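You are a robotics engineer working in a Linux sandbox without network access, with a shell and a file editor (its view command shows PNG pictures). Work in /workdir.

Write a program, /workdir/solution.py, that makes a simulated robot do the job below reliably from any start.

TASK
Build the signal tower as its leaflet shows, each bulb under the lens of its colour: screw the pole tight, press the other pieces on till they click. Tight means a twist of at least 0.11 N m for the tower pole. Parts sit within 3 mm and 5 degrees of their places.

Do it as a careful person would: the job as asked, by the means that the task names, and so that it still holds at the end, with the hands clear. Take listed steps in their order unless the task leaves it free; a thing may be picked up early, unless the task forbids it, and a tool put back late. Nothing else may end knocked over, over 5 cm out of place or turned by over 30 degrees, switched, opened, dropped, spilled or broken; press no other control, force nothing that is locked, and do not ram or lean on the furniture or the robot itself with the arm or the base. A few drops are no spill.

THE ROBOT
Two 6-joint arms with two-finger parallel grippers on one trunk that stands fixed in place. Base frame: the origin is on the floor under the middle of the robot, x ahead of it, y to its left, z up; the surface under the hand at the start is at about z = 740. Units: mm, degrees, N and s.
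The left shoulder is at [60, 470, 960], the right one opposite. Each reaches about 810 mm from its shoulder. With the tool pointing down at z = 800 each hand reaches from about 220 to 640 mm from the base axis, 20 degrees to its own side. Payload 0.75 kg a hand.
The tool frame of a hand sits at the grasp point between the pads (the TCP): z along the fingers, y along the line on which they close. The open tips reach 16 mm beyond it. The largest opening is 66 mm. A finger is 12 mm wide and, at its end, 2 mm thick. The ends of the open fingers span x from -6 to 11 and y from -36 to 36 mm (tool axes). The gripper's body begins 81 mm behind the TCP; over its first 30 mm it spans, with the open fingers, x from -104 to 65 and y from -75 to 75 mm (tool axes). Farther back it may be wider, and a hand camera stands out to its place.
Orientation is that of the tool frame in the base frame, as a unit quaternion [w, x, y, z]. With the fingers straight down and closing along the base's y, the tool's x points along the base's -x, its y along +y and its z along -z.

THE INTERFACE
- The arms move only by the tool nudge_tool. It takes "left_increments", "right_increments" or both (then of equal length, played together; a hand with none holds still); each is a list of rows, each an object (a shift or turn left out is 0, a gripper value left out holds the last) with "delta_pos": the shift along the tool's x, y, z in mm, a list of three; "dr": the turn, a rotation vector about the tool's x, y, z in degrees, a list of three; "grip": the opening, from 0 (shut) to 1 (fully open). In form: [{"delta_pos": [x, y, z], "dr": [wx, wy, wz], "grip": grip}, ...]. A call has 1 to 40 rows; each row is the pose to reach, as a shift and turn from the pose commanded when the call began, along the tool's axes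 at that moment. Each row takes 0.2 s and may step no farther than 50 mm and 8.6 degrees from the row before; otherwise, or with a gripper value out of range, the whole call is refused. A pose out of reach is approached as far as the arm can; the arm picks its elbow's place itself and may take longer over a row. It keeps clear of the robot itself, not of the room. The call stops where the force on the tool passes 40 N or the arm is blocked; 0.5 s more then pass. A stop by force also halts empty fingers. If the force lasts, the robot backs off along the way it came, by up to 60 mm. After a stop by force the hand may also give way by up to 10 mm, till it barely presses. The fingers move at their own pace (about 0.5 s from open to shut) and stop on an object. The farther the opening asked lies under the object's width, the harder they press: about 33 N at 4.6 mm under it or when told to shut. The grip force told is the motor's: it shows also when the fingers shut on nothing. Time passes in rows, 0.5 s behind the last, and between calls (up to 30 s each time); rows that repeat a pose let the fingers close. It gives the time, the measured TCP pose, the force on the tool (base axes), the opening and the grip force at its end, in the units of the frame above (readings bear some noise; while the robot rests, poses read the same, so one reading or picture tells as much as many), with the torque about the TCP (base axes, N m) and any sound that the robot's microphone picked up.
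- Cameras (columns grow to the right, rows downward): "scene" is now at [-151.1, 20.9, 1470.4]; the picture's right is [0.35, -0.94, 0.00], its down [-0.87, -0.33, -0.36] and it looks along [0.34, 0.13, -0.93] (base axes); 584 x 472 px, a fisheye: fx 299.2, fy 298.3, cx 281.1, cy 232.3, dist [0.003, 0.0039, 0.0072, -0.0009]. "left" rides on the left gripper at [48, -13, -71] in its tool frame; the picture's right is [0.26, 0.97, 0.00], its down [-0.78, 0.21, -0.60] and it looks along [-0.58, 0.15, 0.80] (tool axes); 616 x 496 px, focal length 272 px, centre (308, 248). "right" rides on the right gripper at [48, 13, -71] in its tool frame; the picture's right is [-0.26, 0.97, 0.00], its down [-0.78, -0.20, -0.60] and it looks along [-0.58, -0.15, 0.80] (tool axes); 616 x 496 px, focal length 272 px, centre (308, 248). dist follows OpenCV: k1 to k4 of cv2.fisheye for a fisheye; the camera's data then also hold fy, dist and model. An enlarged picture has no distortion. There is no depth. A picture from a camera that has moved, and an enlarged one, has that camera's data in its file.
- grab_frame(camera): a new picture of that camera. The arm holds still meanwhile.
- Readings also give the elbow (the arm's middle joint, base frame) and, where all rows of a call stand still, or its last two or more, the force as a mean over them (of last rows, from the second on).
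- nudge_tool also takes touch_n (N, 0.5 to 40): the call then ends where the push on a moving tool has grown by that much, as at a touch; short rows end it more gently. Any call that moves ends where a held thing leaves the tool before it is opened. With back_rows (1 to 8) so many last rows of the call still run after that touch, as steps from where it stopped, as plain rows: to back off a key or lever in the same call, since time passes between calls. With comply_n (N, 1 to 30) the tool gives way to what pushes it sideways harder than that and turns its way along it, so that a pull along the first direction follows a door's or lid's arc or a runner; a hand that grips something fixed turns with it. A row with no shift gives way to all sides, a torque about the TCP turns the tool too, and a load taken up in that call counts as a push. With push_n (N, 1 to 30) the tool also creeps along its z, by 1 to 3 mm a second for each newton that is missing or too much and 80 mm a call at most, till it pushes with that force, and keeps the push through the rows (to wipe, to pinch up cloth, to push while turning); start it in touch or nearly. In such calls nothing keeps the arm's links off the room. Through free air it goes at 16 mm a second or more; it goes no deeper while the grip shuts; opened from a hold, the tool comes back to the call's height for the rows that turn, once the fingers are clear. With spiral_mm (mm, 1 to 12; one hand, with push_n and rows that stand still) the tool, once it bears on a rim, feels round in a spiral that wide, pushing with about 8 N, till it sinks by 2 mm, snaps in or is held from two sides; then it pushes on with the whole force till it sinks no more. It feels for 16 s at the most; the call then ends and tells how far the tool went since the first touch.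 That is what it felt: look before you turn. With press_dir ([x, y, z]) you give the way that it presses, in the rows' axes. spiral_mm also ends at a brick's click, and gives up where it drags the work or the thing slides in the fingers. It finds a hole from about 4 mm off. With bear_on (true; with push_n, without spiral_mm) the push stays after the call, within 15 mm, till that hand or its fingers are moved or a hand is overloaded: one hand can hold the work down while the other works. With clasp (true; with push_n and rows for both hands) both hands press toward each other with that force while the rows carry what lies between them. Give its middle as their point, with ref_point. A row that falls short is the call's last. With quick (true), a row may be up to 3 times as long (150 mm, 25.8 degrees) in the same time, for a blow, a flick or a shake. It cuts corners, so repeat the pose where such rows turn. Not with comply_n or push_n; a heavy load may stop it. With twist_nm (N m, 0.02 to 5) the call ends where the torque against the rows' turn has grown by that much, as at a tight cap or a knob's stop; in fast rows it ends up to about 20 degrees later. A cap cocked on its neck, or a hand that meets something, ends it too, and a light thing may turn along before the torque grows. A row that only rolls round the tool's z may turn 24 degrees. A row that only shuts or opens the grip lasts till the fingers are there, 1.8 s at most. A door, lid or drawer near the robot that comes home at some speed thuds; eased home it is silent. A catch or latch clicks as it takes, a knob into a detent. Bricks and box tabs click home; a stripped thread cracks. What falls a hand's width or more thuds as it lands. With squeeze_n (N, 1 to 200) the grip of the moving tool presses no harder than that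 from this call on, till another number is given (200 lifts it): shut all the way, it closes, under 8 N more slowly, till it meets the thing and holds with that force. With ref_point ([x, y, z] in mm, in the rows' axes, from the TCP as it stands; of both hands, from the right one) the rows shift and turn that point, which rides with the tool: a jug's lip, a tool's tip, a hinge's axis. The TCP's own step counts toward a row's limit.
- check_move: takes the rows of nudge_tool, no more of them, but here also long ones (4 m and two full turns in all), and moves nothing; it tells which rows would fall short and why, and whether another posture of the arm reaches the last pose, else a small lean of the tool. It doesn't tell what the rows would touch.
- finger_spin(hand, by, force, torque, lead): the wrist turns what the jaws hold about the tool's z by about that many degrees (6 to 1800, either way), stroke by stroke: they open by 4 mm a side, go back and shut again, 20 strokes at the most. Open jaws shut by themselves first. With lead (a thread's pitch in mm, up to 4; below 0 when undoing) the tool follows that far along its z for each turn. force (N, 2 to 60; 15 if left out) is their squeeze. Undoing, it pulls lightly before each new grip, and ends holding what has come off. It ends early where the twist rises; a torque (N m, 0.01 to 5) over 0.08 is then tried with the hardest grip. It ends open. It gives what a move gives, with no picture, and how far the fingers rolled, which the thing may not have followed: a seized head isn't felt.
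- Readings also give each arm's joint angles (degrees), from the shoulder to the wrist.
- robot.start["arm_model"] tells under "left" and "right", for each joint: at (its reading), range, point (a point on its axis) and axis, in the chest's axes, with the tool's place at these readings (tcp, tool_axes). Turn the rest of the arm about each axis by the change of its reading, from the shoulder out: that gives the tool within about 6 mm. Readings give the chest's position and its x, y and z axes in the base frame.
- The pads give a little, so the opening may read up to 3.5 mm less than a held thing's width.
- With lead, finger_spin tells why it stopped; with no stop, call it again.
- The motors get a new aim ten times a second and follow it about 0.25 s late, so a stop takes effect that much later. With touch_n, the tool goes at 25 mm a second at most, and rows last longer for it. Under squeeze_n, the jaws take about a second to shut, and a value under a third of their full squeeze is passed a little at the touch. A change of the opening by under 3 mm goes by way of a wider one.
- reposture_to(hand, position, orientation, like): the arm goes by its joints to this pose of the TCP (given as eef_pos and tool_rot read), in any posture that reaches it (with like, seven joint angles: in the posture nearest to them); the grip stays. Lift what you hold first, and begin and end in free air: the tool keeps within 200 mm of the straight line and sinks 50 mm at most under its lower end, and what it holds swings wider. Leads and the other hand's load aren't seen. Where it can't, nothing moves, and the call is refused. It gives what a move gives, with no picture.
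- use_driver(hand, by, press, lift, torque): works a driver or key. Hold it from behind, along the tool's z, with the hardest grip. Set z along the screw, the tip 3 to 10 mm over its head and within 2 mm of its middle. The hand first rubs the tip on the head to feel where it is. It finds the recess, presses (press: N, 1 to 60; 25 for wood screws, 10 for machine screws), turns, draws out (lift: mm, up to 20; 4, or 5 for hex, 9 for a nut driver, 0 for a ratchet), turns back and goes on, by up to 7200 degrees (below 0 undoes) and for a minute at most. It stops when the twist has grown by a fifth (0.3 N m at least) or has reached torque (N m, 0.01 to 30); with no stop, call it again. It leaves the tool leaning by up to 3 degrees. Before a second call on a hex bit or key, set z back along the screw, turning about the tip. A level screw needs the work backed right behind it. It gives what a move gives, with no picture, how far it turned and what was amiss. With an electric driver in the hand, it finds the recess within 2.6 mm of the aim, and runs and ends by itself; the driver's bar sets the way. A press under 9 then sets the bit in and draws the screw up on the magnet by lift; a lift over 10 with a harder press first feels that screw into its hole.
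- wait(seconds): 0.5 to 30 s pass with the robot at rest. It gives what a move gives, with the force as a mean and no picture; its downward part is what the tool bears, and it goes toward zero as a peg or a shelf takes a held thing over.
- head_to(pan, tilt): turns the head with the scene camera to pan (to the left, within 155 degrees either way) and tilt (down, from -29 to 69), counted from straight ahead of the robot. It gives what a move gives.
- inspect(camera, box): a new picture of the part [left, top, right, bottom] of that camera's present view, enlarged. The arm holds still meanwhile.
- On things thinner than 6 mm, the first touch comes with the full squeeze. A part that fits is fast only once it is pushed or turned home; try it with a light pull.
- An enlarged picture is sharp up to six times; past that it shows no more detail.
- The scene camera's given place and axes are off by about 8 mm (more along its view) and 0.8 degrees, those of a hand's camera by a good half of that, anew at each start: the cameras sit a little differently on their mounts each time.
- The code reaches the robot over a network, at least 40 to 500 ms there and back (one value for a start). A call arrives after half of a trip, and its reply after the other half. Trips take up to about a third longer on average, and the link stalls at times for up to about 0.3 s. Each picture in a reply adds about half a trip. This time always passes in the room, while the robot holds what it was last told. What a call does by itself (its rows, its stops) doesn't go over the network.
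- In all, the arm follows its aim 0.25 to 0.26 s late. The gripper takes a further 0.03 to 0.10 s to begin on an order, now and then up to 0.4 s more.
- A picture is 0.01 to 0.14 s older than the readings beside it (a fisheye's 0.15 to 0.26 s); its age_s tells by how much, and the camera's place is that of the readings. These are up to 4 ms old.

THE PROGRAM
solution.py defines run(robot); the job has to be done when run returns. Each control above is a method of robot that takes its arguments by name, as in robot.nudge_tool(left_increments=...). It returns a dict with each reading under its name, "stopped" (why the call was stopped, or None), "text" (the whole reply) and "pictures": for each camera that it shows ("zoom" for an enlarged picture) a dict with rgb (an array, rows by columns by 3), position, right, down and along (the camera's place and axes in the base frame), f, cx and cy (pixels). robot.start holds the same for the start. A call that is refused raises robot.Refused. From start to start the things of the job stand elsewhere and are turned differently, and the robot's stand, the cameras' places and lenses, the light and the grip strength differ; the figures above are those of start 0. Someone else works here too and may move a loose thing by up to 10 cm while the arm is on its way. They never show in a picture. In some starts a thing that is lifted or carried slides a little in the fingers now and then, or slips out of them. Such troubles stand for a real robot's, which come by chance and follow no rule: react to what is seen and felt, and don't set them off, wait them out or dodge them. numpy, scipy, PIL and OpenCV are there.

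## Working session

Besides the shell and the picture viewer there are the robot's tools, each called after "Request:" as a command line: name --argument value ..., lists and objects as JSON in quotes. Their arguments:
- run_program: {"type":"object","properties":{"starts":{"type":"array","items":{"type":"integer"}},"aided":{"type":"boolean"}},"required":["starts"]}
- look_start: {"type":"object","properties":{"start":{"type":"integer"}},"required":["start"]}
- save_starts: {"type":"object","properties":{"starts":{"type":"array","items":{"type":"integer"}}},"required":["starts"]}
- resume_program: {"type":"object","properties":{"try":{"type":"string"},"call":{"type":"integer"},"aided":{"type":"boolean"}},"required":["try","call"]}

Start 0 reads:
t: 0.0
left_eef_pos: [387.1, 157.7, 953.2]
left_tool_rot: [-0.004, 0.001, 1.0, 0.004]
left_wrist_force: [0.3, -0.7, -0.5]
left_torque: [0.02, -0.01, 0.01]
left_width: 66.2
left_grip_force: 0.1
left_joint angles: [43.7, 20.8, 0.0, 82.0, 0.0, 77.9, 43.5]
left_elbow: [177.6, 356.6, 1217.9]
right_eef_pos: [309.2, -172.0, 1084.4]
right_tool_rot: [-0.003, 0.0, 1.0, -0.002]
right_wrist_force: [0.4, 0.5, 0.1]
right_torque: [0.02, 0.02, -0.02]
right_width: 66.0
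right_grip_force: 0.1
right_joint angles: [50.1, 6.3, 0.0, 77.5, 0.1, 96.7, 50.0]
right_elbow: [118.5, -398.6, 1250.3]
chest position: [-0.1, -0.2, 960.1]
chest axes: [[1.0, 0.0, 0.0], [0.0, 1.0, 0.0], [0.0, 0.0, 1.0]]
head pan, tilt: [20.5, 68.8]
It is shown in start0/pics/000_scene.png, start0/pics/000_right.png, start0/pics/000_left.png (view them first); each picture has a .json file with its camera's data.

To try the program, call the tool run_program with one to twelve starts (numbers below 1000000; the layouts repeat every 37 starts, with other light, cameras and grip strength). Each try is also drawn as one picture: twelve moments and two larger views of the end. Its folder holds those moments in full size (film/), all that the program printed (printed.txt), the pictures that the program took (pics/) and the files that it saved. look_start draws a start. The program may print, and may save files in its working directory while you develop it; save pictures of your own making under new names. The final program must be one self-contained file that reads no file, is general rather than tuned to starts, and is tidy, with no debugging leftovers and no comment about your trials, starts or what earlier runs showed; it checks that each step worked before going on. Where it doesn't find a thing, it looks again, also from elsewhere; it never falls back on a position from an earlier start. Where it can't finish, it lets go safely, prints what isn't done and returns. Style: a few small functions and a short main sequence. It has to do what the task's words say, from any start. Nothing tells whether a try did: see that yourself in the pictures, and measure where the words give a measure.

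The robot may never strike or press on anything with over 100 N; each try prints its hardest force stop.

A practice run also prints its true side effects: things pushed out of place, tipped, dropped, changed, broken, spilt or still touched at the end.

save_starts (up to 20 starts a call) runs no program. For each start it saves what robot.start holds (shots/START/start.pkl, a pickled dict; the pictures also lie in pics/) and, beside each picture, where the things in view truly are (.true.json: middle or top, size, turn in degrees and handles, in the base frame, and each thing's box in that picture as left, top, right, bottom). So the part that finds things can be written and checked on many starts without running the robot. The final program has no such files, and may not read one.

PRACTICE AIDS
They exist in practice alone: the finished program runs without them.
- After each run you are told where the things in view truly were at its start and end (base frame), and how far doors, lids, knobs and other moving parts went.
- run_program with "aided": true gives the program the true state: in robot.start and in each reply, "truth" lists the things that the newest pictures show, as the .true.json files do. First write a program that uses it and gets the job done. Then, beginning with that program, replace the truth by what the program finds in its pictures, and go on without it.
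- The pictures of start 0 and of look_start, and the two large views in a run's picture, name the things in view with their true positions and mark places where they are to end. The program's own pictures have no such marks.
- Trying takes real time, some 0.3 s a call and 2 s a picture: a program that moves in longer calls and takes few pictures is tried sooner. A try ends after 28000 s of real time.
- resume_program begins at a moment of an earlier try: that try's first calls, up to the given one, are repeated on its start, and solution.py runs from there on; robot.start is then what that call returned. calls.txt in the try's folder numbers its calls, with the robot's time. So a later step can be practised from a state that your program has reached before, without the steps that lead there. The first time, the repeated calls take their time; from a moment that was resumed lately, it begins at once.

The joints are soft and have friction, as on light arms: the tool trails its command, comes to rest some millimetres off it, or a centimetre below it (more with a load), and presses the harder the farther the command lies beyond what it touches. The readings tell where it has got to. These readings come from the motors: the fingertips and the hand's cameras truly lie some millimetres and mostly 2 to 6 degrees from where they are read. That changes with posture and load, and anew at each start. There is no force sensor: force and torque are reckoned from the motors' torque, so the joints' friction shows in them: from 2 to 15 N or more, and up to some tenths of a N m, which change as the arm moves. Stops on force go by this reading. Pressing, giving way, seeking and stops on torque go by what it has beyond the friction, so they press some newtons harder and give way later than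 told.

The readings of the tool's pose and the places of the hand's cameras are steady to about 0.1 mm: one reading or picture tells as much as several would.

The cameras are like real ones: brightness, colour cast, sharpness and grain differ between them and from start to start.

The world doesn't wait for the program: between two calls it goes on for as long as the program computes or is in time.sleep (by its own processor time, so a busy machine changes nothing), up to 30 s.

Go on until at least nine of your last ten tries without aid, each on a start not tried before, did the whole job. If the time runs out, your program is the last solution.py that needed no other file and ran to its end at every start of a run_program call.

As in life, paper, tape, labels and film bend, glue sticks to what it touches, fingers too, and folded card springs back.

```bash
cd /workdir; ls -laR . | head -50; cat start0/pics/*.json; nproc; python3 -c "import cv2, numpy, scipy; print(cv2.__version__, numpy.__version__, scipy.__version__)"
```

```text
.:
total 16
drwxr-xr-x  4 agent agent 4096 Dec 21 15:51 .
drwxr-xr-x 22 root  root  4096 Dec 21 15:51 ..
drwxr-xr-x  2 agent agent 4096 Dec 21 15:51 pics
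drwxr-xr-x  3 agent agent 4096 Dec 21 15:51 start0

./pics:
total 8
drwxr-xr-x 2 agent agent 4096 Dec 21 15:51 .
drwxr-xr-x 4 agent agent 4096 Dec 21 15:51 ..

./start0:
total 12
drwxr-xr-x 3 agent agent 4096 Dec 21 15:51 .
drwxr-xr-x 4 agent agent 4096 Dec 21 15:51 ..
drwxr-xr-x 2 agent agent 4096 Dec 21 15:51 pics

./start0/pics:
total 1096
drwxr-xr-x 2 agent agent   4096 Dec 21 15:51 .
drwxr-xr-x 3 agent agent   4096 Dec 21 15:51 ..
-rw-r--r-- 1 agent agent    193 Jan  1  1970 000_left.json
-rw-r--r-- 1 agent agent 361374 Jan  1  1970 000_left.png
-rw-r--r-- 1 agent agent    198 Jan  1  1970 000_right.json
-rw-r--r-- 1 agent agent 391863 Jan  1  1970 000_right.png
-rw-r--r-- 1 agent agent    270 Jan  1  1970 000_scene.json
-rw-r--r-- 1 agent agent 343264 Jan  1  1970 000_scene.png
{"position": [339.7, 144.2, 1024.6], "right": [-0.2536, 0.9672, 0.0099], "down": [0.7815, 0.1989, 0.5913], "along": [0.57, 0.1576, -0.8064], "f": 272.4, "cx": 308.0, "cy": 248.0, "age_s": 0.12}{"position": [260.8, -159.0, 1155.4], "right": [0.2564, 0.9665, -0.0068], "down": [0.7792, -0.2025, 0.5932], "along": [0.572, -0.1574, -0.8051], "f": 272.4, "cx": 308.0, "cy": 248.0, "age_s": 0.118}{"position": [-151.1, 20.9, 1470.4], "right": [0.3499, -0.9368, 0.0], "down": [-0.8731, -0.3262, -0.3624], "along": [0.3394, 0.1268, -0.932], "f": 299.2, "cx": 281.1, "cy": 232.3, "fy": 298.3, "dist": [0.003, 0.0039, 0.0072, -0.0009], "model": "fisheye", "age_s": 0.193}2
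4.12.0 2.3.5 1.16.1
```

View /workdir/start0/pics/000_scene.png

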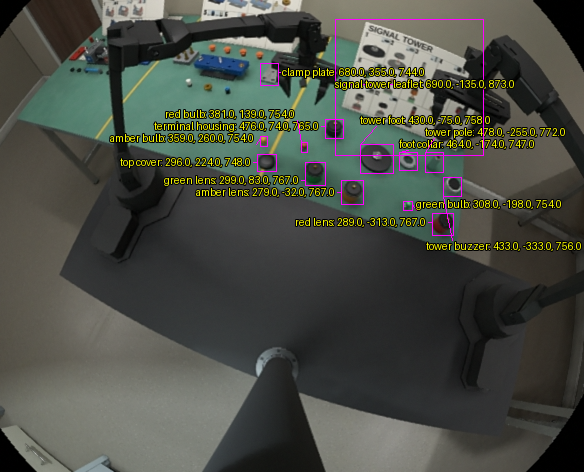

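View /workdir/start0/pics/000_right.png

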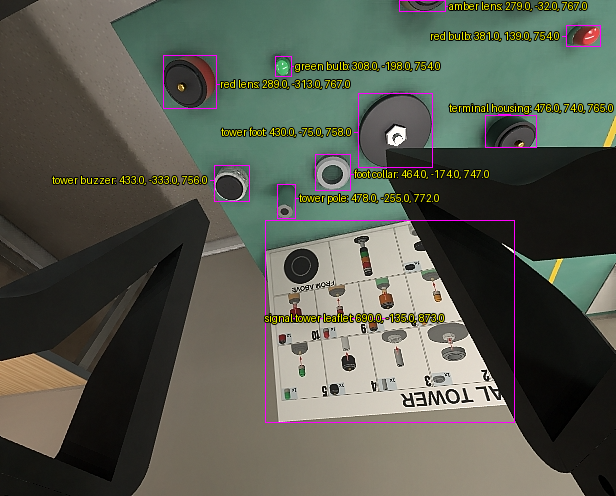

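View /workdir/start0/pics/000_left.png

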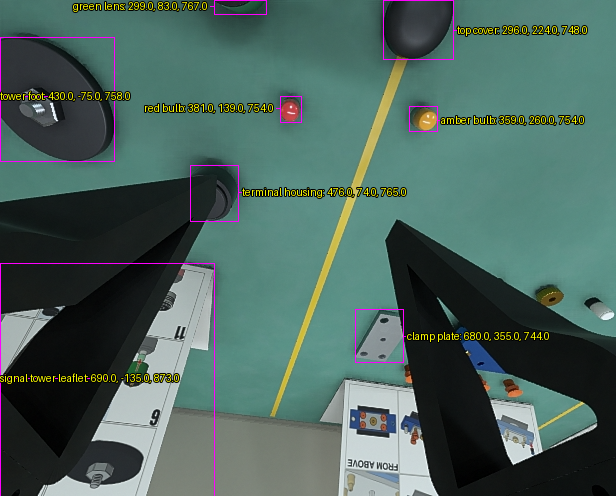

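Request:
save_starts --starts '[0,1,2,3,4,5,6,7,8,9,10,11,12,13,14,15,16,17,18,19]'

```text
shots/0: start.pkl, pics/000_scene.true.json, pics/000_right.true.json, pics/000_left.true.json
shots/1: start.pkl, pics/000_scene.true.json, pics/000_right.true.json, pics/000_left.true.json
shots/2: start.pkl, pics/000_scene.true.json, pics/000_right.true.json, pics/000_left.true.json
shots/3: start.pkl, pics/000_scene.true.json, pics/000_right.true.json, pics/000_left.true.json
shots/4: start.pkl, pics/000_scene.true.json, pics/000_right.true.json, pics/000_left.true.json
shots/5: start.pkl, pics/000_scene.true.json, pics/000_right.true.json, pics/000_left.true.json
shots/6: start.pkl, pics/000_scene.true.json, pics/000_right.true.json, pics/000_left.true.json
shots/7: start.pkl, pics/000_scene.true.json, pics/000_right.true.json, pics/000_left.true.json
shots/8: start.pkl, pics/000_scene.true.json, pics/000_right.true.json, pics/000_left.true.json
shots/9: start.pkl, pics/000_scene.true.json, pics/000_right.true.json, pics/000_left.true.json
shots/10: start.pkl, pics/000_scene.true.json, pics/000_right.true.json, pics/000_left.true.json
shots/11: start.pkl, pics/000_scene.true.json, pics/000_right.true.json, pics/000_left.true.json
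shots/12: start.pkl, pics/000_scene.true.json, pics/000_right.true.json, pics/000_left.true.json
shots/13: start.pkl, pics/000_scene.true.json, pics/000_right.true.json, pics/000_left.true.json
shots/14: start.pkl, pics/000_scene.true.json, pics/000_right.true.json, pics/000_left.true.json
shots/15: start.pkl, pics/000_scene.true.json, pics/000_right.true.json, pics/000_left.true.json
shots/16: start.pkl, pics/000_scene.true.json, pics/000_right.true.json, pics/000_left.true.json
shots/17: start.pkl, pics/000_scene.true.json, pics/000_right.true.json, pics/000_left.true.json
shots/18: start.pkl, pics/000_scene.true.json, pics/000_right.true.json, pics/000_left.true.json
shots/19: start.pkl, pics/000_scene.true.json, pics/000_right.true.json, pics/000_left.true.json
```

Request:
save_starts --starts '[20,21,22,23,24,25,26,27,28,29,30,31,32,33,34,35,36]'

```text
shots/20: start.pkl, pics/000_scene.true.json, pics/000_right.true.json, pics/000_left.true.json
shots/21: start.pkl, pics/000_scene.true.json, pics/000_right.true.json, pics/000_left.true.json
shots/22: start.pkl, pics/000_scene.true.json, pics/000_right.true.json, pics/000_left.true.json
shots/23: start.pkl, pics/000_scene.true.json, pics/000_right.true.json, pics/000_left.true.json
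shots/24: start.pkl, pics/000_scene.true.json, pics/000_right.true.json, pics/000_left.true.json
shots/25: start.pkl, pics/000_scene.true.json, pics/000_right.true.json, pics/000_left.true.json
shots/26: start.pkl, pics/000_scene.true.json, pics/000_right.true.json, pics/000_left.true.json
shots/27: start.pkl, pics/000_scene.true.json, pics/000_right.true.json, pics/000_left.true.json
shots/28: start.pkl, pics/000_scene.true.json, pics/000_right.true.json, pics/000_left.true.json
shots/29: start.pkl, pics/000_scene.true.json, pics/000_right.true.json, pics/000_left.true.json
shots/30: start.pkl, pics/000_scene.true.json, pics/000_right.true.json, pics/000_left.true.json
shots/31: start.pkl, pics/000_scene.true.json, pics/000_right.true.json, pics/000_left.true.json
shots/32: start.pkl, pics/000_scene.true.json, pics/000_right.true.json, pics/000_left.true.json
shots/33: start.pkl, pics/000_scene.true.json, pics/000_right.true.json, pics/000_left.true.json
shots/34: start.pkl, pics/000_scene.true.json, pics/000_right.true.json, pics/000_left.true.json
shots/35: start.pkl, pics/000_scene.true.json, pics/000_right.true.json, pics/000_left.true.json
shots/36: start.pkl, pics/000_scene.true.json, pics/000_right.true.json, pics/000_left.true.json
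```

```bash
cd /workdir; cat shots/0/pics/000_scene.true.json; echo; python3 -c "
import pickle
s=pickle.load(open('shots/0/start.pkl','rb'))
for k,v in s.items():
    if k=='pictures':
        for c,p in v.items(): print(c,{a:(b if a!='rgb' else b.shape) for a,b in p.items()})
    else: print(k,':',v)
"
```

```text
{"time_s": 0.0, "things": [{"name": "foot collar", "centre": [464.0, -174.0, 747.0], "size": [56.0, 56.0, 15.0], "yaw": -175.0, "tilt": 0, "foot_top_z": [740.0, 755.0], "box": [399, 152, 417, 170]}, {"name": "tower pole", "centre": [478.0, -255.0, 772.0], "size": [25.0, 25.0, 64.0], "yaw": 47.0, "tilt": 0, "foot_top_z": [740.0, 804.0], "box": [425, 152, 443, 172]}, {"name": "terminal housing", "centre": [476.0, 74.0, 765.0], "size": [50.0, 50.0, 51.0], "yaw": -47.0, "tilt": 0, "foot_top_z": [740.0, 791.0], "box": [325, 119, 343, 138]}, {"name": "green bulb", "centre": [308.0, -198.0, 754.0], "size": [18.0, 18.0, 28.0], "yaw": -117.0, "tilt": 0, "foot_top_z": [740.0, 768.0], "box": [403, 201, 412, 210]}, {"name": "green lens", "centre": [299.0, 83.0, 767.0], "size": [50.0, 50.0, 55.0], "yaw": -170.0, "tilt": 0, "foot_top_z": [740.0, 795.0], "box": [305, 162, 325, 185]}, {"name": "amber bulb", "centre": [359.0, 260.0, 754.0], "size": [18.0, 18.0, 28.0], "yaw": -138.0, "tilt": 0, "foot_top_z": [740.0, 768.0], "box": [260, 136, 267, 146]}, {"name": "amber lens", "centre": [279.0, -32.0, 767.0], "size": [50.0, 50.0, 55.0], "yaw": 15.0, "tilt": 0, "foot_top_z": [740.0, 795.0], "box": [341, 180, 363, 204]}, {"name": "red bulb", "centre": [381.0, 139.0, 754.0], "size": [18.0, 18.0, 28.0], "yaw": -112.0, "tilt": 0, "foot_top_z": [740.0, 768.0], "box": [301, 142, 307, 152]}, {"name": "red lens", "centre": [289.0, -313.0, 767.0], "size": [50.0, 50.0, 55.0], "yaw": 15.0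, "tilt": 0, "foot_top_z": [740.0, 795.0], "box": [432, 213, 453, 235]}, {"name": "tower buzzer", "centre": [433.0, -333.0, 756.0], "size": [50.0, 50.0, 32.0], "yaw": 148.0, "tilt": 0, "foot_top_z": [740.0, 772.0], "box": [443, 177, 461, 196]}, {"name": "top cover", "centre": [296.0, 224.0, 748.0], "size": [50.0, 50.0, 16.0], "yaw": -97.0, "tilt": 0, "foot_top_z": [740.0, 756.0], "box": [257, 154, 276, 171]}, {"name": "tower foot", "centre": [430.0, -75.0, 758.0], "size": [100.0, 100.0, 36.0], "yaw": -90.0, "tilt": 0, "foot_top_z": [740.0, 776.0], "box": [360, 144, 393, 173]}, {"name": "clamp plate", "centre": [680.0, 355.0, 744.0], "size": [116.0, 56.0, 9.0], "yaw": 0.0, "tilt": 0, "foot_top_z": [740.0, 749.0], "box": [260, 63, 278, 85]}, {"name": "signal tower leaflet", "centre": [690.0, -135.0, 873.0], "size": [420.0, 193.0, 265.0], "yaw": -91.0, "tilt": 0, "foot_top_z": [740.0, 1005.0], "box": [335, 19, 483, 155]}]}
stopped : None
text : t: 0.0
left_eef_pos: [387.1, 157.7, 953.2]
left_tool_rot: [-0.004, 0.001, 1.0, 0.004]
left_wrist_force: [0.3, -0.7, -0.5]
left_torque: [0.02, -0.01, 0.01]
left_width: 66.2
left_grip_force: 0.1
left_joint angles: [43.7, 20.8, 0.0, 82.0, 0.0, 77.9, 43.5]
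left_elbow: [177.6, 356.6, 1217.9]
right_eef_pos: [309.2, -172.0, 1084.4]
right_tool_rot: [-0.003, 0.0, 1.0, -0.002]
right_wrist_force: [0.4, 0.5, 0.1]
right_torque: [0.02, 0.02, -0.02]
right_width: 66.0
right_grip_force: 0.1
right_joint angles: [50.1, 6.3, 0.0, 77.5, 0.1, 96.7, 50.0]
right_elbow: [118.5, -398.6, 1250.3]
chest position: [-0.1, -0.2, 960.1]
chest axes: [[1.0, 0.0, 0.0], [0.0, 1.0, 0.0], [0.0, 0.0, 1.0]]
head pan, tilt: [20.5, 68.8]
t : 0.0
left_eef_pos : [387.1, 157.7, 953.2]
left_tool_rot : [-0.004, 0.001, 1.0, 0.004]
left_wrist_force : [0.3, -0.7, -0.5]
left_torque : [0.02, -0.01, 0.01]
left_width : 66.2
left_grip_force : 0.1
left_joint angles : [43.7, 20.8, 0.0, 82.0, 0.0, 77.9, 43.5]
left_elbow : [177.6, 356.6, 1217.9]
right_eef_pos : [309.2, -172.0, 1084.4]
right_tool_rot : [-0.003, 0.0, 1.0, -0.002]
right_wrist_force : [0.4, 0.5, 0.1]
right_torque : [0.02, 0.02, -0.02]
right_width : 66.0
right_grip_force : 0.1
right_joint angles : [50.1, 6.3, 0.0, 77.5, 0.1, 96.7, 50.0]
right_elbow : [118.5, -398.6, 1250.3]
chest position : [-0.1, -0.2, 960.1]
chest axes : [[1.0, 0.0, 0.0], [0.0, 1.0, 0.0], [0.0, 0.0, 1.0]]
head pan, tilt : [20.5, 68.8]
scene {'position': array([-151.1,   20.9, 1470.4]), 'right': array([ 0.3499, -0.9368,  0.    ]), 'down': array([-0.8731, -0.3262, -0.3624]), 'along': array([ 0.3394,  0.1268, -0.932 ]), 'f': 299.2, 'cx': 281.1, 'cy': 232.3, 'fy': 298.3, 'dist': array([ 0.003 ,  0.0039,  0.0072, -0.0009]), 'model': 'fisheye', 'age_s': 0.193, 'rgb': (472, 584, 3)}
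right {'position': array([ 260.8, -159. , 1155.4]), 'right': array([ 0.2564,  0.9665, -0.0068]), 'down': array([ 0.7792, -0.2025,  0.5932]), 'along': array([ 0.572 , -0.1574, -0.8051]), 'f': 272.4, 'cx': 308.0, 'cy': 248.0, 'age_s': 0.118, 'rgb': (496, 616, 3)}
left {'position': array([ 339.7,  144.2, 1024.6]), 'right': array([-0.2536,  0.9672,  0.0099]), 'down': array([0.7815, 0.1989, 0.5913]), 'along': array([ 0.57  ,  0.1576, -0.8064]), 'f': 272.4, 'cx': 308.0, 'cy': 248.0, 'age_s': 0.12, 'rgb': (496, 616, 3)}
arm_model : {'left': {'at': [43.67, 20.78, 0.0, 82.02, 0.04, 77.89, 43.55], 'range': [[-175.0, 175.0], [-104.0, 70.0], [0.0, 0.0], [2.0, 178.0], [-175.0, 175.0], [-105.0, 126.0], [-175.0, 175.0]], 'point': [[60.0, 470.0, -48.0], [60.0, 470.0, 0.0], [60.0, 470.0, 0.0], [177.3, 358.1, 259.3], [318.4, 223.4, 215.0], [388.9, 156.1, 192.9], [387.9, 156.9, 88.1]], 'axis': [[0.0, 0.0, -1.0], [0.6905, 0.7234, 0.0], [0.0, 0.0, 0.0], [0.6905, 0.7234, 0.0], [-0.7054, 0.6733, 0.2215], [0.6904, 0.7235, -0.0007], [0.0092, -0.0078, 0.9999]], 'slides': [False, False, False, False, False, False, False], 'tcp': [387.1, 157.6, -6.8], 'tool_axes': [[-1.0, 0.0011, 0.0084], [0.0012, 1.0, 0.0078], [-0.0084, 0.0078, -0.9999]]}, 'right': {'at': [50.09, 6.25, 0.0, 77.55, 0.07, 96.67, 50.01], 'range': [[-175.0, 175.0], [-104.0, 70.0], [0.0, 0.0], [2.0, 178.0], [-175.0, 175.0], [-105.0, 126.0], [-175.0, 175.0]], 'point': [[60.0, -470.0, -48.1], [60.0, -470.0, 0.0], [60.0, -470.0, 0.0], [118.9, -399.5, 291.7], [246.5, -247.0, 313.3], [310.3, -170.8, 324.1], [309.6, -171.3, 219.4]], 'axis': [[0.0, 0.0, 1.0], [-0.7671, 0.6415, 0.0], [0.0, 0.0, 0.0], [-0.7671, 0.6415, 0.0], [0.6378, 0.7626, 0.108], [-0.7672, 0.6414, 0.0012], [-0.0061, -0.0055, -1.0]], 'slides': [False, False, False, False, False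, False, False], 'tcp': [309.1, -171.8, 124.4], 'tool_axes': [[-1.0, -0.0007, 0.0053], [-0.0007, 1.0, -0.0055], [-0.0053, -0.0055, -1.0]]}}
```

```bash
cd /workdir; python3 -c "
import json,pickle
import numpy as np
for s in range(37):
    d={}
    for c in ['scene','left','right']:
        for t in json.load(open(f'shots/{s}/pics/000_{c}.true.json'))['things']:
            d[t['name']]=t
    st=pickle.load(open(f'shots/{s}/start.pkl','rb'))
    print(s, st['left_eef_pos'],st['right_eef_pos'],st['head pan, tilt'],st['pictures']['scene']['position'],st['chest position'])
    print('   ', '; '.join(f\"{k}:{int(v['centre'][0])},{int(v['centre'][1])},{int(v['foot_top_z'][0])}\"+(f\" T{v['tilt']}\" if v['tilt'] else '') for k,v in d.items()))
    if s<6: print('   ',[(k,v['size']) for k,v in d.items()])
"
```

```text
0 [387.1, 157.7, 953.2] [309.2, -172.0, 1084.4] [20.5, 68.8] [-151.1   20.9 1470.4] [-0.1, -0.2, 960.1]
    foot collar:464,-174,740; tower pole:478,-255,740; terminal housing:476,74,740; green bulb:308,-198,740; green lens:299,83,740; amber bulb:359,260,740; amber lens:279,-32,740; red bulb:381,139,740; red lens:289,-313,740; tower buzzer:433,-333,740; top cover:296,224,740; tower foot:430,-75,740; clamp plate:680,355,740; signal tower leaflet:690,-135,740
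    [('foot collar', [56.0, 56.0, 15.0]), ('tower pole', [25.0, 25.0, 64.0]), ('terminal housing', [50.0, 50.0, 51.0]), ('green bulb', [18.0, 18.0, 28.0]), ('green lens', [50.0, 50.0, 55.0]), ('amber bulb', [18.0, 18.0, 28.0]), ('amber lens', [50.0, 50.0, 55.0]), ('red bulb', [18.0, 18.0, 28.0]), ('red lens', [50.0, 50.0, 55.0]), ('tower buzzer', [50.0, 50.0, 32.0]), ('top cover', [50.0, 50.0, 16.0]), ('tower foot', [100.0, 100.0, 36.0]), ('clamp plate', [116.0, 56.0, 9.0]), ('signal tower leaflet', [420.0, 193.0, 265.0])]
1 [365.5, 204.3, 1039.7] [319.6, -153.2, 1065.6] [3.4, 54.7] [-128.7    4.7 1487.5] [0.1, 0.2, 960.0]
    foot collar:609,142,740; tower pole:420,-120,740; terminal housing:486,-58,740; green bulb:468,-127,740; green lens:521,353,740; amber bulb:707,211,740; amber lens:556,-160,740; red bulb:480,150,740; red lens:466,-206,740; tower buzzer:681,-219,740; top cover:426,26,740; tower foot:580,25,740
    [('foot collar', [56.0, 56.0, 15.0]), ('tower pole', [25.0, 25.0, 64.0]), ('terminal housing', [50.0, 50.0, 51.0]), ('green bulb', [18.0, 18.0, 28.0]), ('green lens', [50.0, 50.0, 55.0]), ('amber bulb', [18.0, 18.0, 28.0]), ('amber lens', [50.0, 50.0, 55.0]), ('red bulb', [18.0, 18.0, 28.0]), ('red lens', [50.0, 50.0, 55.0]), ('tower buzzer', [50.0, 50.0, 32.0]), ('top cover', [50.0, 50.0, 16.0]), ('tower foot', [100.0, 100.0, 36.0])]
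2 [353.1, 223.9, 978.1] [276.2, -87.7, 1061.4] [-1.9, 48.1] [-121.3   -2.9 1496.8] [0.0, 0.0, 959.9]
    foot collar:344,198,740; tower pole:507,282,740; terminal housing:361,-94,740; green bulb:270,-126,740; green lens:584,342,740; amber bulb:292,70,740; amber lens:537,-131,740; red bulb:298,314,740; red lens:548,142,740; tower buzzer:513,-33,740; top cover:327,1,740; tower foot:430,75,740; signal tower leaflet:729,66,740
    [('foot collar', [56.0, 56.0, 15.0]), ('tower pole', [25.0, 25.0, 64.0]), ('terminal housing', [50.0, 50.0, 51.0]), ('green bulb', [18.0, 18.0, 28.0]), ('green lens', [50.0, 50.0, 55.0]), ('amber bulb', [18.0, 18.0, 28.0]), ('amber lens', [50.0, 50.0, 55.0]), ('red bulb', [18.0, 18.0, 28.0]), ('red lens', [50.0, 50.0, 55.0]), ('tower buzzer', [50.0, 50.0, 32.0]), ('top cover', [50.0, 50.0, 16.0]), ('tower foot', [100.0, 100.0, 36.0]), ('signal tower leaflet', [420.0, 193.0, 265.0])]
3 [337.8, 104.9, 989.3] [352.5, -225.5, 1063.0] [24.9, 68.8] [-152.9   25.1 1470.4] [-0.2, -0.1, 960.0]
    foot collar:337,239,740; tower pole:632,-292,740; terminal housing:343,-112,740; green bulb:354,-20,740; green lens:375,99,740; amber bulb:555,29,740; amber lens:494,-209,740; red bulb:484,200,740; red lens:317,-308,740; tower buzzer:393,-212,740; top cover:551,104,740; tower foot:480,-75,740; signal tower leaflet:728,36,740
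    [('foot collar', [56.0, 56.0, 15.0]), ('tower pole', [25.0, 25.0, 64.0]), ('terminal housing', [50.0, 50.0, 51.0]), ('green bulb', [18.0, 18.0, 28.0]), ('green lens', [50.0, 50.0, 55.0]), ('amber bulb', [18.0, 18.0, 28.0]), ('amber lens', [50.0, 50.0, 55.0]), ('red bulb', [18.0, 18.0, 28.0]), ('red lens', [50.0, 50.0, 55.0]), ('tower buzzer', [50.0, 50.0, 32.0]), ('top cover', [50.0, 50.0, 16.0]), ('tower foot', [100.0, 100.0, 36.0]), ('signal tower leaflet', [420.0, 193.0, 265.0])]
4 [339.9, 98.5, 991.1] [351.9, -226.0, 1043.1] [-26.8, 54.5] [-136.7  -35.5 1487.7] [-0.1, 0.1, 960.1]
    foot collar:503,-190,740; tower pole:465,-266,740; terminal housing:310,13,740; green bulb:345,-59,740; green lens:480,89,740; amber bulb:300,-230,740; amber lens:301,-296,740; red bulb:468,155,740; red lens:403,-194,740; tower buzzer:302,-139,740; top cover:338,143,740; tower foot:430,-75,740; signal tower leaflet:712,-121,740
    [('foot collar', [56.0, 56.0, 15.0]), ('tower pole', [25.0, 25.0, 64.0]), ('terminal housing', [50.0, 50.0, 51.0]), ('green bulb', [18.0, 18.0, 28.0]), ('green lens', [50.0, 50.0, 55.0]), ('amber bulb', [18.0, 18.0, 28.0]), ('amber lens', [50.0, 50.0, 55.0]), ('red bulb', [18.0, 18.0, 28.0]), ('red lens', [50.0, 50.0, 55.0]), ('tower buzzer', [50.0, 50.0, 32.0]), ('top cover', [50.0, 50.0, 16.0]), ('tower foot', [100.0, 100.0, 36.0]), ('signal tower leaflet', [420.0, 193.0, 265.0])]
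5 [359.0, 320.8, 1068.9] [353.4, -23.2, 981.2] [-17.8, 65.3] [-145.5  -19.8 1474.1] [0.1, -0.0, 960.0]
    foot collar:355,354,740; tower pole:385,-47,740; terminal housing:495,270,740; green bulb:353,-156,740; green lens:298,148,740; amber bulb:422,183,740; amber lens:451,-208,740; red bulb:399,104,740; red lens:330,46,740; tower buzzer:455,-124,740; top cover:520,160,740; tower foot:480,25,740; signal tower leaflet:762,24,740
    [('foot collar', [56.0, 56.0, 15.0]), ('tower pole', [25.0, 25.0, 64.0]), ('terminal housing', [50.0, 50.0, 51.0]), ('green bulb', [18.0, 18.0, 28.0]), ('green lens', [50.0, 50.0, 55.0]), ('amber bulb', [18.0, 18.0, 28.0]), ('amber lens', [50.0, 50.0, 55.0]), ('red bulb', [18.0, 18.0, 28.0]), ('red lens', [50.0, 50.0, 55.0]), ('tower buzzer', [50.0, 50.0, 32.0]), ('top cover', [50.0, 50.0, 16.0]), ('tower foot', [100.0, 100.0, 36.0]), ('signal tower leaflet', [420.0, 193.0, 265.0])]
6 [333.9, 118.6, 1042.9] [318.5, -154.5, 1062.4] [-16.3, 44.6] [-121.5  -25.1 1502.2] [0.0, 0.1, 960.2]
    foot collar:521,233,740; tower pole:305,-329,740; terminal housing:278,57,740; green bulb:300,-50,740; green lens:343,180,740; amber bulb:511,146,740; amber lens:403,-257,740; red bulb:345,105,740; red lens:493,-195,740; tower buzzer:538,41,740; top cover:442,38,740; tower foot:430,-75,740
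7 [381.8, 330.9, 1010.8] [290.4, -6.8, 1070.1] [29.0, 68.8] [-154.7   29.  1470.4] [-0.0, 0.1, 959.9]
    foot collar:413,232,740; tower pole:432,-126,740; terminal housing:327,325,740; green bulb:329,-180,740; green lens:530,131,740; amber bulb:330,407,740; amber lens:506,283,740; red bulb:287,384,740; red lens:281,-96,740; tower buzzer:397,-25,740; top cover:290,154,740; tower foot:430,75,740; signal tower leaflet:702,157,740; hose coupling:530,615,740; clamp plate:680,505,740
8 [327.8, 133.4, 1054.6] [317.3, -157.1, 1035.9] [0.4, 48.1] [-1.2120e+02  6.0000e-01  1.4969e+03] [0.0, 0.1, 960.3]
    foot collar:376,-42,740; tower pole:610,-221,740; terminal housing:526,147,740; green bulb:317,-329,740; green lens:444,59,740; amber bulb:278,-113,740; amber lens:333,-229,740; red bulb:532,3,740; red lens:571,-294,740; tower buzzer:445,-283,740; top cover:441,255,740; tower foot:480,-125,740
9 [322.7, 146.1, 1058.5] [336.0, -111.2, 995.5] [16.7, 34.8] [-114.3   27.8 1518.2] [-0.0, -0.1, 960.0]
    foot collar:515,281,740; tower pole:433,15,740; terminal housing:408,141,740; green bulb:482,-183,740; green lens:341,210,740; amber bulb:438,-46,740; amber lens:552,-232,740; red bulb:358,70,740; red lens:391,-270,740; tower buzzer:514,106,740; top cover:600,104,740; tower foot:530,-75,740
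10 [354.5, 222.5, 1053.1] [342.3, -90.6, 1025.3] [-5.7, 68.8] [-147.6   -5.9 1470.4] [0.1, -0.1, 960.2]
    foot collar:462,236,740; tower pole:395,-172,740; terminal housing:364,152,740; green bulb:487,-147,740; green lens:595,251,740; amber bulb:393,-234,740; amber lens:568,-154,740; red bulb:586,-76,740; red lens:383,-32,740; tower buzzer:301,-39,740; top cover:495,99,740; tower foot:480,-25,740
11 [283.5, 61.8, 1054.2] [358.1, -215.2, 1050.1] [-6.0, 66.3] [-144.1   -6.6 1473.1] [-0.0, -0.1, 960.2]
    foot collar:322,64,740; tower pole:324,-312,740; terminal housing:473,106,740; green bulb:382,-237,740; green lens:610,156,740; amber bulb:385,-105,740; amber lens:574,-236,740; red bulb:358,-48,740; red lens:315,-223,740; tower buzzer:571,25,740; top cover:598,-125,740; tower foot:480,-125,740
12 [377.5, 179.5, 993.9] [280.3, -75.0, 1068.8] [22.9, 68.8] [-152.    23.3 1470.4] [-0.0, -0.0, 960.1]
    foot collar:299,47,740; tower pole:695,-135,740; terminal housing:450,-66,740; green bulb:514,-126,740; green lens:325,173,740; amber bulb:389,-41,740; amber lens:572,-147,740; red bulb:329,290,740; red lens:287,-168,740; tower buzzer:384,83,740; top cover:493,258,740; tower foot:480,75,740; signal tower leaflet:654,121,740
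13 [380.4, 265.6, 975.4] [345.5, -76.7, 991.1] [-7.3, 30.8] [-108.7  -12.6 1525.1] [-0.2, 0.1, 960.0]
    foot collar:413,-33,740; tower pole:444,95,740; terminal housing:479,216,740; green bulb:655,-84,740; green lens:525,317,740; amber bulb:401,40,740; amber lens:498,-167,740; red lens:388,-147,740; tower buzzer:546,-84,740; top cover:570,205,740; tower foot:530,25,740
14 [341.7, 93.4, 997.1] [350.4, -228.5, 1061.1] [-21.9, 47.3] [-126.7  -32.2 1498. ] [-0.2, -0.0, 960.1]
    foot collar:349,21,740; tower pole:313,-328,740; terminal housing:404,-291,740; green bulb:622,-307,740; green lens:356,114,740; amber bulb:512,136,740; amber lens:355,-206,740; red bulb:519,20,740; red lens:343,-104,740; tower buzzer:543,-201,740; top cover:438,256,740; tower foot:480,-75,740; signal tower leaflet:733,-60,740
15 [360.4, 211.8, 993.9] [335.9, -111.0, 977.0] [22.1, 36.6] [-118.5   35.9 1515.1] [0.0, -0.2, 959.9]
    foot collar:426,89,740; tower pole:541,111,740; terminal housing:446,205,740; green bulb:348,-156,740; green lens:582,243,740; amber bulb:413,352,740; amber lens:626,-209,740; red bulb:615,-8,740; red lens:438,-287,740; tower buzzer:469,-164,740; top cover:607,123,740; tower foot:530,-25,740
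16 [393.3, 220.8, 1031.8] [340.8, -95.7, 1010.4] [13.9, 46.9] [-122.6   20.9 1498.8] [0.1, 0.1, 960.0]
    foot collar:502,182,740; tower pole:603,152,740; terminal housing:421,7,740; green lens:390,307,740; amber bulb:359,108,740; amber lens:408,-98,740; red bulb:505,254,740; red lens:503,-115,740; tower buzzer:354,182,740; top cover:498,340,740; tower foot:530,25,740
17 [387.5, 156.0, 975.5] [331.6, -123.9, 1020.1] [4.4, 57.3] [-131.9    5.7 1483.9] [0.0, 0.1, 959.8]
    foot collar:435,379,740; tower pole:423,-84,740; terminal housing:497,-130,740; green bulb:388,87,740; green lens:460,218,740; amber bulb:296,234,740; amber lens:412,-170,740; red bulb:555,266,740; red lens:571,-111,740; tower buzzer:503,133,740; top cover:594,23,740; tower foot:480,25,740; signal tower leaflet:774,-22,740
18 [337.5, 107.6, 1049.2] [348.1, -232.2, 1055.0] [-29.5, 31.2] [-120.9  -48.7 1524.4] [-0.1, -0.0, 959.9]
    foot collar:471,228,740; tower pole:435,-35,740; terminal housing:580,-112,740; green bulb:457,-258,740; green lens:467,68,740; amber bulb:380,-58,740; amber lens:427,-365,740; red bulb:324,-208,740; red lens:577,-282,740; tower buzzer:324,-56,740; top cover:553,65,740; tower foot:480,-125,740
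19 [370.1, 195.1, 1003.3] [338.3, -103.0, 976.6] [16.4, 38.4] [-116.5   26.6 1512.2] [0.0, -0.2, 960.1]
    foot collar:545,247,740; tower pole:601,-295,740; terminal housing:451,30,740; green bulb:416,-157,740; green lens:356,225,740; amber bulb:326,129,740; amber lens:347,-75,740; red bulb:586,-117,740; red lens:350,-301,740; tower buzzer:559,-204,740; top cover:579,-15,740; tower foot:480,-75,740; signal tower leaflet:752,-64,740
20 [340.0, 98.4, 987.8] [450.5, -374.9, 990.8] [-24.6, 68.8] [-152.8  -24.9 1470.4] [0.1, 0.1, 960.0]
    foot collar:501,173,740; tower pole:474,-411,740; terminal housing:313,-257,740; green bulb:361,-188,740; green lens:559,8,740; amber bulb:381,-44,740; amber lens:410,-258,740; red bulb:362,110,740; red lens:653,-113,740; tower buzzer:582,-317,740; top cover:420,-119,740; tower foot:530,-175,740
21 [333.2, 120.1, 1008.0] [274.5, -92.5, 1076.3] [-26.3, 68.8] [-153.5  -26.6 1470.4] [-0.0, -0.1, 960.2]
    foot collar:428,-216,740; tower pole:594,-268,740; terminal housing:308,-78,740; green bulb:569,-96,740; green lens:399,256,740; amber bulb:456,71,740; amber lens:597,152,740; red bulb:457,173,740; red lens:496,-126,740; tower buzzer:349,4,740; top cover:546,82,740; tower foot:480,-25,740
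22 [343.6, 697.5, 1039.4] [408.1, -232.9, 1012.4] [-7.4, 42.6] [-116.9  -11.7 1505.4] [-0.1, -0.1, 960.1]
    foot collar:320,44,740; tower pole:453,122,740; terminal housing:362,131,740; green bulb:646,-147,740; green lens:537,209,740; amber lens:546,-303,740; red bulb:381,-58,740; red lens:309,-284,740; tower buzzer:379,-178,740; top cover:514,58,740; tower foot:480,-75,740; signal tower leaflet:779,-90,740
23 [379.5, 175.2, 974.7] [347.7, -68.4, 1023.5] [2.5, 43.5] [-116.9    3.8 1504. ] [-0.1, -0.2, 959.9]
    foot collar:341,270,740; tower pole:295,138,740; terminal housing:443,267,740; green bulb:300,-238,740; green lens:318,21,740; amber bulb:418,199,740; amber lens:496,-158,740; red bulb:396,153,740; red lens:293,-159,740; tower buzzer:379,-90,740; top cover:545,89,740; tower foot:430,25,740; signal tower leaflet:717,5,740
24 [285.3, 51.8, 1053.2] [306.2, -177.7, 1082.7] [-24.5, 68.8] [-152.6  -24.7 1470.4] [0.0, -0.0, 960.1]
    foot collar:354,-141,740; tower pole:432,-146,740; terminal housing:433,95,740; green bulb:290,-87,740; green lens:539,75,740; amber bulb:357,-49,740; amber lens:517,-149,740; red bulb:543,200,740; red lens:418,-234,740; tower buzzer:348,84,740; top cover:624,-68,740; tower foot:480,-25,740
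25 [330.0, 128.4, 991.9] [316.0, -160.7, 1063.8] [9.7, 51.0] [-125.5   14.  1492.6] [0.1, 0.0, 959.9]
    foot collar:412,127,740; tower pole:329,-244,740; terminal housing:331,-50,740; green bulb:398,-196,740; green lens:414,207,740; amber bulb:310,94,740; amber lens:465,-229,740; red bulb:406,5,740; red lens:327,-123,740; tower buzzer:562,-181,740; top cover:517,77,740; tower foot:480,-75,740
26 [272.0, 100.9, 1071.5] [378.2, -178.2, 999.0] [3.8, 62.5] [-138.6    4.5 1477.4] [0.0, 0.1, 960.1]
    foot collar:454,334,740; tower pole:483,-79,740; terminal housing:435,-168,740; green bulb:406,-72,740; green lens:599,-73,740; amber bulb:520,280,740; amber lens:342,-35,740; red bulb:528,-96,740; red lens:324,-210,740; tower buzzer:351,150,740; top cover:527,156,740; tower foot:480,25,740
27 [369.4, 195.8, 1005.3] [324.6, -142.0, 1041.0] [20.4, 39.5] [-119.4   32.5 1510.4] [0.0, -0.0, 960.0]
    foot collar:453,231,740; tower pole:348,-35,740; terminal housing:498,134,740; green bulb:577,-289,740; green lens:579,291,740; amber bulb:408,62,740; amber lens:479,-147,740; red bulb:302,264,740; red lens:413,-221,740; tower buzzer:303,-109,740; top cover:563,-162,740; tower foot:480,-25,740
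28 [370.1, 346.2, 1037.7] [289.1, -23.9, 1058.1] [0.0, 35.8] [-110.9    0.  1516.4] [0.1, -0.0, 959.9]
    foot collar:414,317,740; tower pole:425,-180,740; terminal housing:378,151,740; green bulb:398,-88,740; green lens:301,320,740; amber bulb:369,257,740; amber lens:533,130,740; red bulb:505,259,740; red lens:291,203,740; tower buzzer:312,-192,740; top cover:308,0,740; tower foot:430,25,740; clamp plate:680,455,740
29 [401.1, 349.1, 1005.1] [346.9, -71.2, 1007.5] [-3.0, 61.3] [-136.9   -3.7 1478.9] [0.2, -0.1, 960.0]
    foot collar:466,-72,740; tower pole:399,-78,740; terminal housing:335,237,740; green bulb:474,-194,740; green lens:350,415,740; amber bulb:545,360,740; amber lens:324,120,740; red bulb:474,336,740; red lens:543,-146,740; tower buzzer:376,6,740; top cover:464,207,740; tower foot:480,75,740; hose coupling:580,615,740; signal tower leaflet:762,170,740; clamp plate:730,505,740
30 [313.0, 165.5, 1080.5] [336.9, -108.0, 986.4] [18.8, 50.2] [-127.9   26.9 1493.8] [0.1, 0.1, 959.8]
    foot collar:263,110,740; tower pole:543,-88,740; terminal housing:393,89,740; green bulb:499,-219,740; green lens:430,182,740; amber bulb:365,191,740; amber lens:371,-247,740; red bulb:484,63,740; red lens:296,-53,740; tower buzzer:478,-160,740; top cover:399,271,740; tower foot:430,-25,740; signal tower leaflet:722,11,740
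31 [319.2, 153.6, 1038.7] [284.2, -55.6, 952.6] [10.0, 53.5] [-128.3   13.9 1489.2] [0.1, -0.0, 960.0]
    foot collar:432,317,740; tower pole:364,-260,740; terminal housing:449,114,740; green bulb:298,-258,740; green lens:540,185,740; amber bulb:467,-220,740; amber lens:437,-163,740; red bulb:392,216,740; red lens:592,-18,740; tower buzzer:371,83,740; top cover:602,94,740; tower foot:480,-25,740
32 [312.5, 167.8, 1062.0] [266.6, -114.7, 1073.5] [14.1, 68.8] [-149.1   14.6 1470.4] [0.2, 0.0, 959.9]
    foot collar:385,9,740; tower pole:389,-321,740; terminal housing:288,49,740; green bulb:314,-152,740; green lens:437,247,740; amber bulb:519,133,740; amber lens:545,-198,740; red bulb:582,-104,740; red lens:403,-236,740; tower buzzer:420,100,740; top cover:537,203,740; tower foot:480,-75,740
33 [397.5, 304.9, 976.8] [350.8, -47.1, 1013.0] [-4.7, 50.4] [-124.    -6.9 1493.5] [0.1, -0.0, 959.9]
    foot collar:501,350,740; tower pole:330,-87,740; terminal housing:525,198,740; green bulb:512,-124,740; green lens:392,318,740; amber bulb:302,92,740; amber lens:545,58,740; red bulb:415,221,740; red lens:317,-183,740; tower buzzer:416,-160,740; top cover:309,-1,740; tower foot:430,25,740; hose coupling:530,565,740; clamp plate:680,455,740; signal tower leaflet:732,45,740
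34 [311.5, 167.6, 1070.1] [342.7, -89.6, 996.5] [-23.5, 67.4] [-150.4  -24.6 1471.8] [0.0, -0.0, 960.1]
    foot collar:330,302,740; tower pole:554,-146,740; terminal housing:386,28,740; green bulb:460,-233,740; green lens:381,-172,740; amber bulb:323,190,740; amber lens:449,108,740; red bulb:348,-67,740; red lens:328,-268,740; tower buzzer:460,-167,740; top cover:580,190,740; tower foot:480,-25,740
35 [393.5, 241.7, 1011.8] [279.6, -74.8, 1065.1] [22.4, 52.7] [-132.3   30.7 1490.3] [0.3, 0.3, 960.0]
    foot collar:548,337,740; tower pole:499,165,740; terminal housing:460,-171,740; green bulb:530,-184,740; green lens:339,245,740; amber bulb:428,188,740; amber lens:342,-42,740; red bulb:391,20,740; red lens:367,96,740; tower buzzer:663,-219,740; top cover:496,254,740; tower foot:480,25,740; signal tower leaflet:709,111,740
36 [397.5, 307.7, 1046.8] [288.3, -30.9, 1028.2] [23.7, 42.9] [-124.    36.3 1505. ] [-0.1, -0.0, 959.9]
    foot collar:523,352,740; tower pole:608,-119,740; terminal housing:369,397,740; green bulb:386,145,740; green lens:488,196,740; amber bulb:548,282,740; amber lens:544,-59,740; red bulb:449,261,740; red lens:595,-191,740; tower buzzer:380,-103,740; top cover:410,73,740; tower foot:530,75,740
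```

```bash
cd /workdir; python3 -c "
import pickle,cv2
import numpy as np
for g in range(3):
    ims=[]
    for s in range(g*12,g*12+12):
        st=pickle.load(open(f'shots/{s}/start.pkl','rb'))
        im=st['pictures']['scene']['rgb'][:300].copy()
        im=cv2.resize(im,(584,300))
        cv2.putText(im,str(s),(5,20),0,0.7,(255,255,0),2)
        ims.append(im)
    M=np.vstack([np.hstack(ims[i*3:i*3+3]) for i in range(4)])
    cv2.imwrite(f'pics/m{g}.png',M[...,::-1])
"
```

```text
(no output)
```

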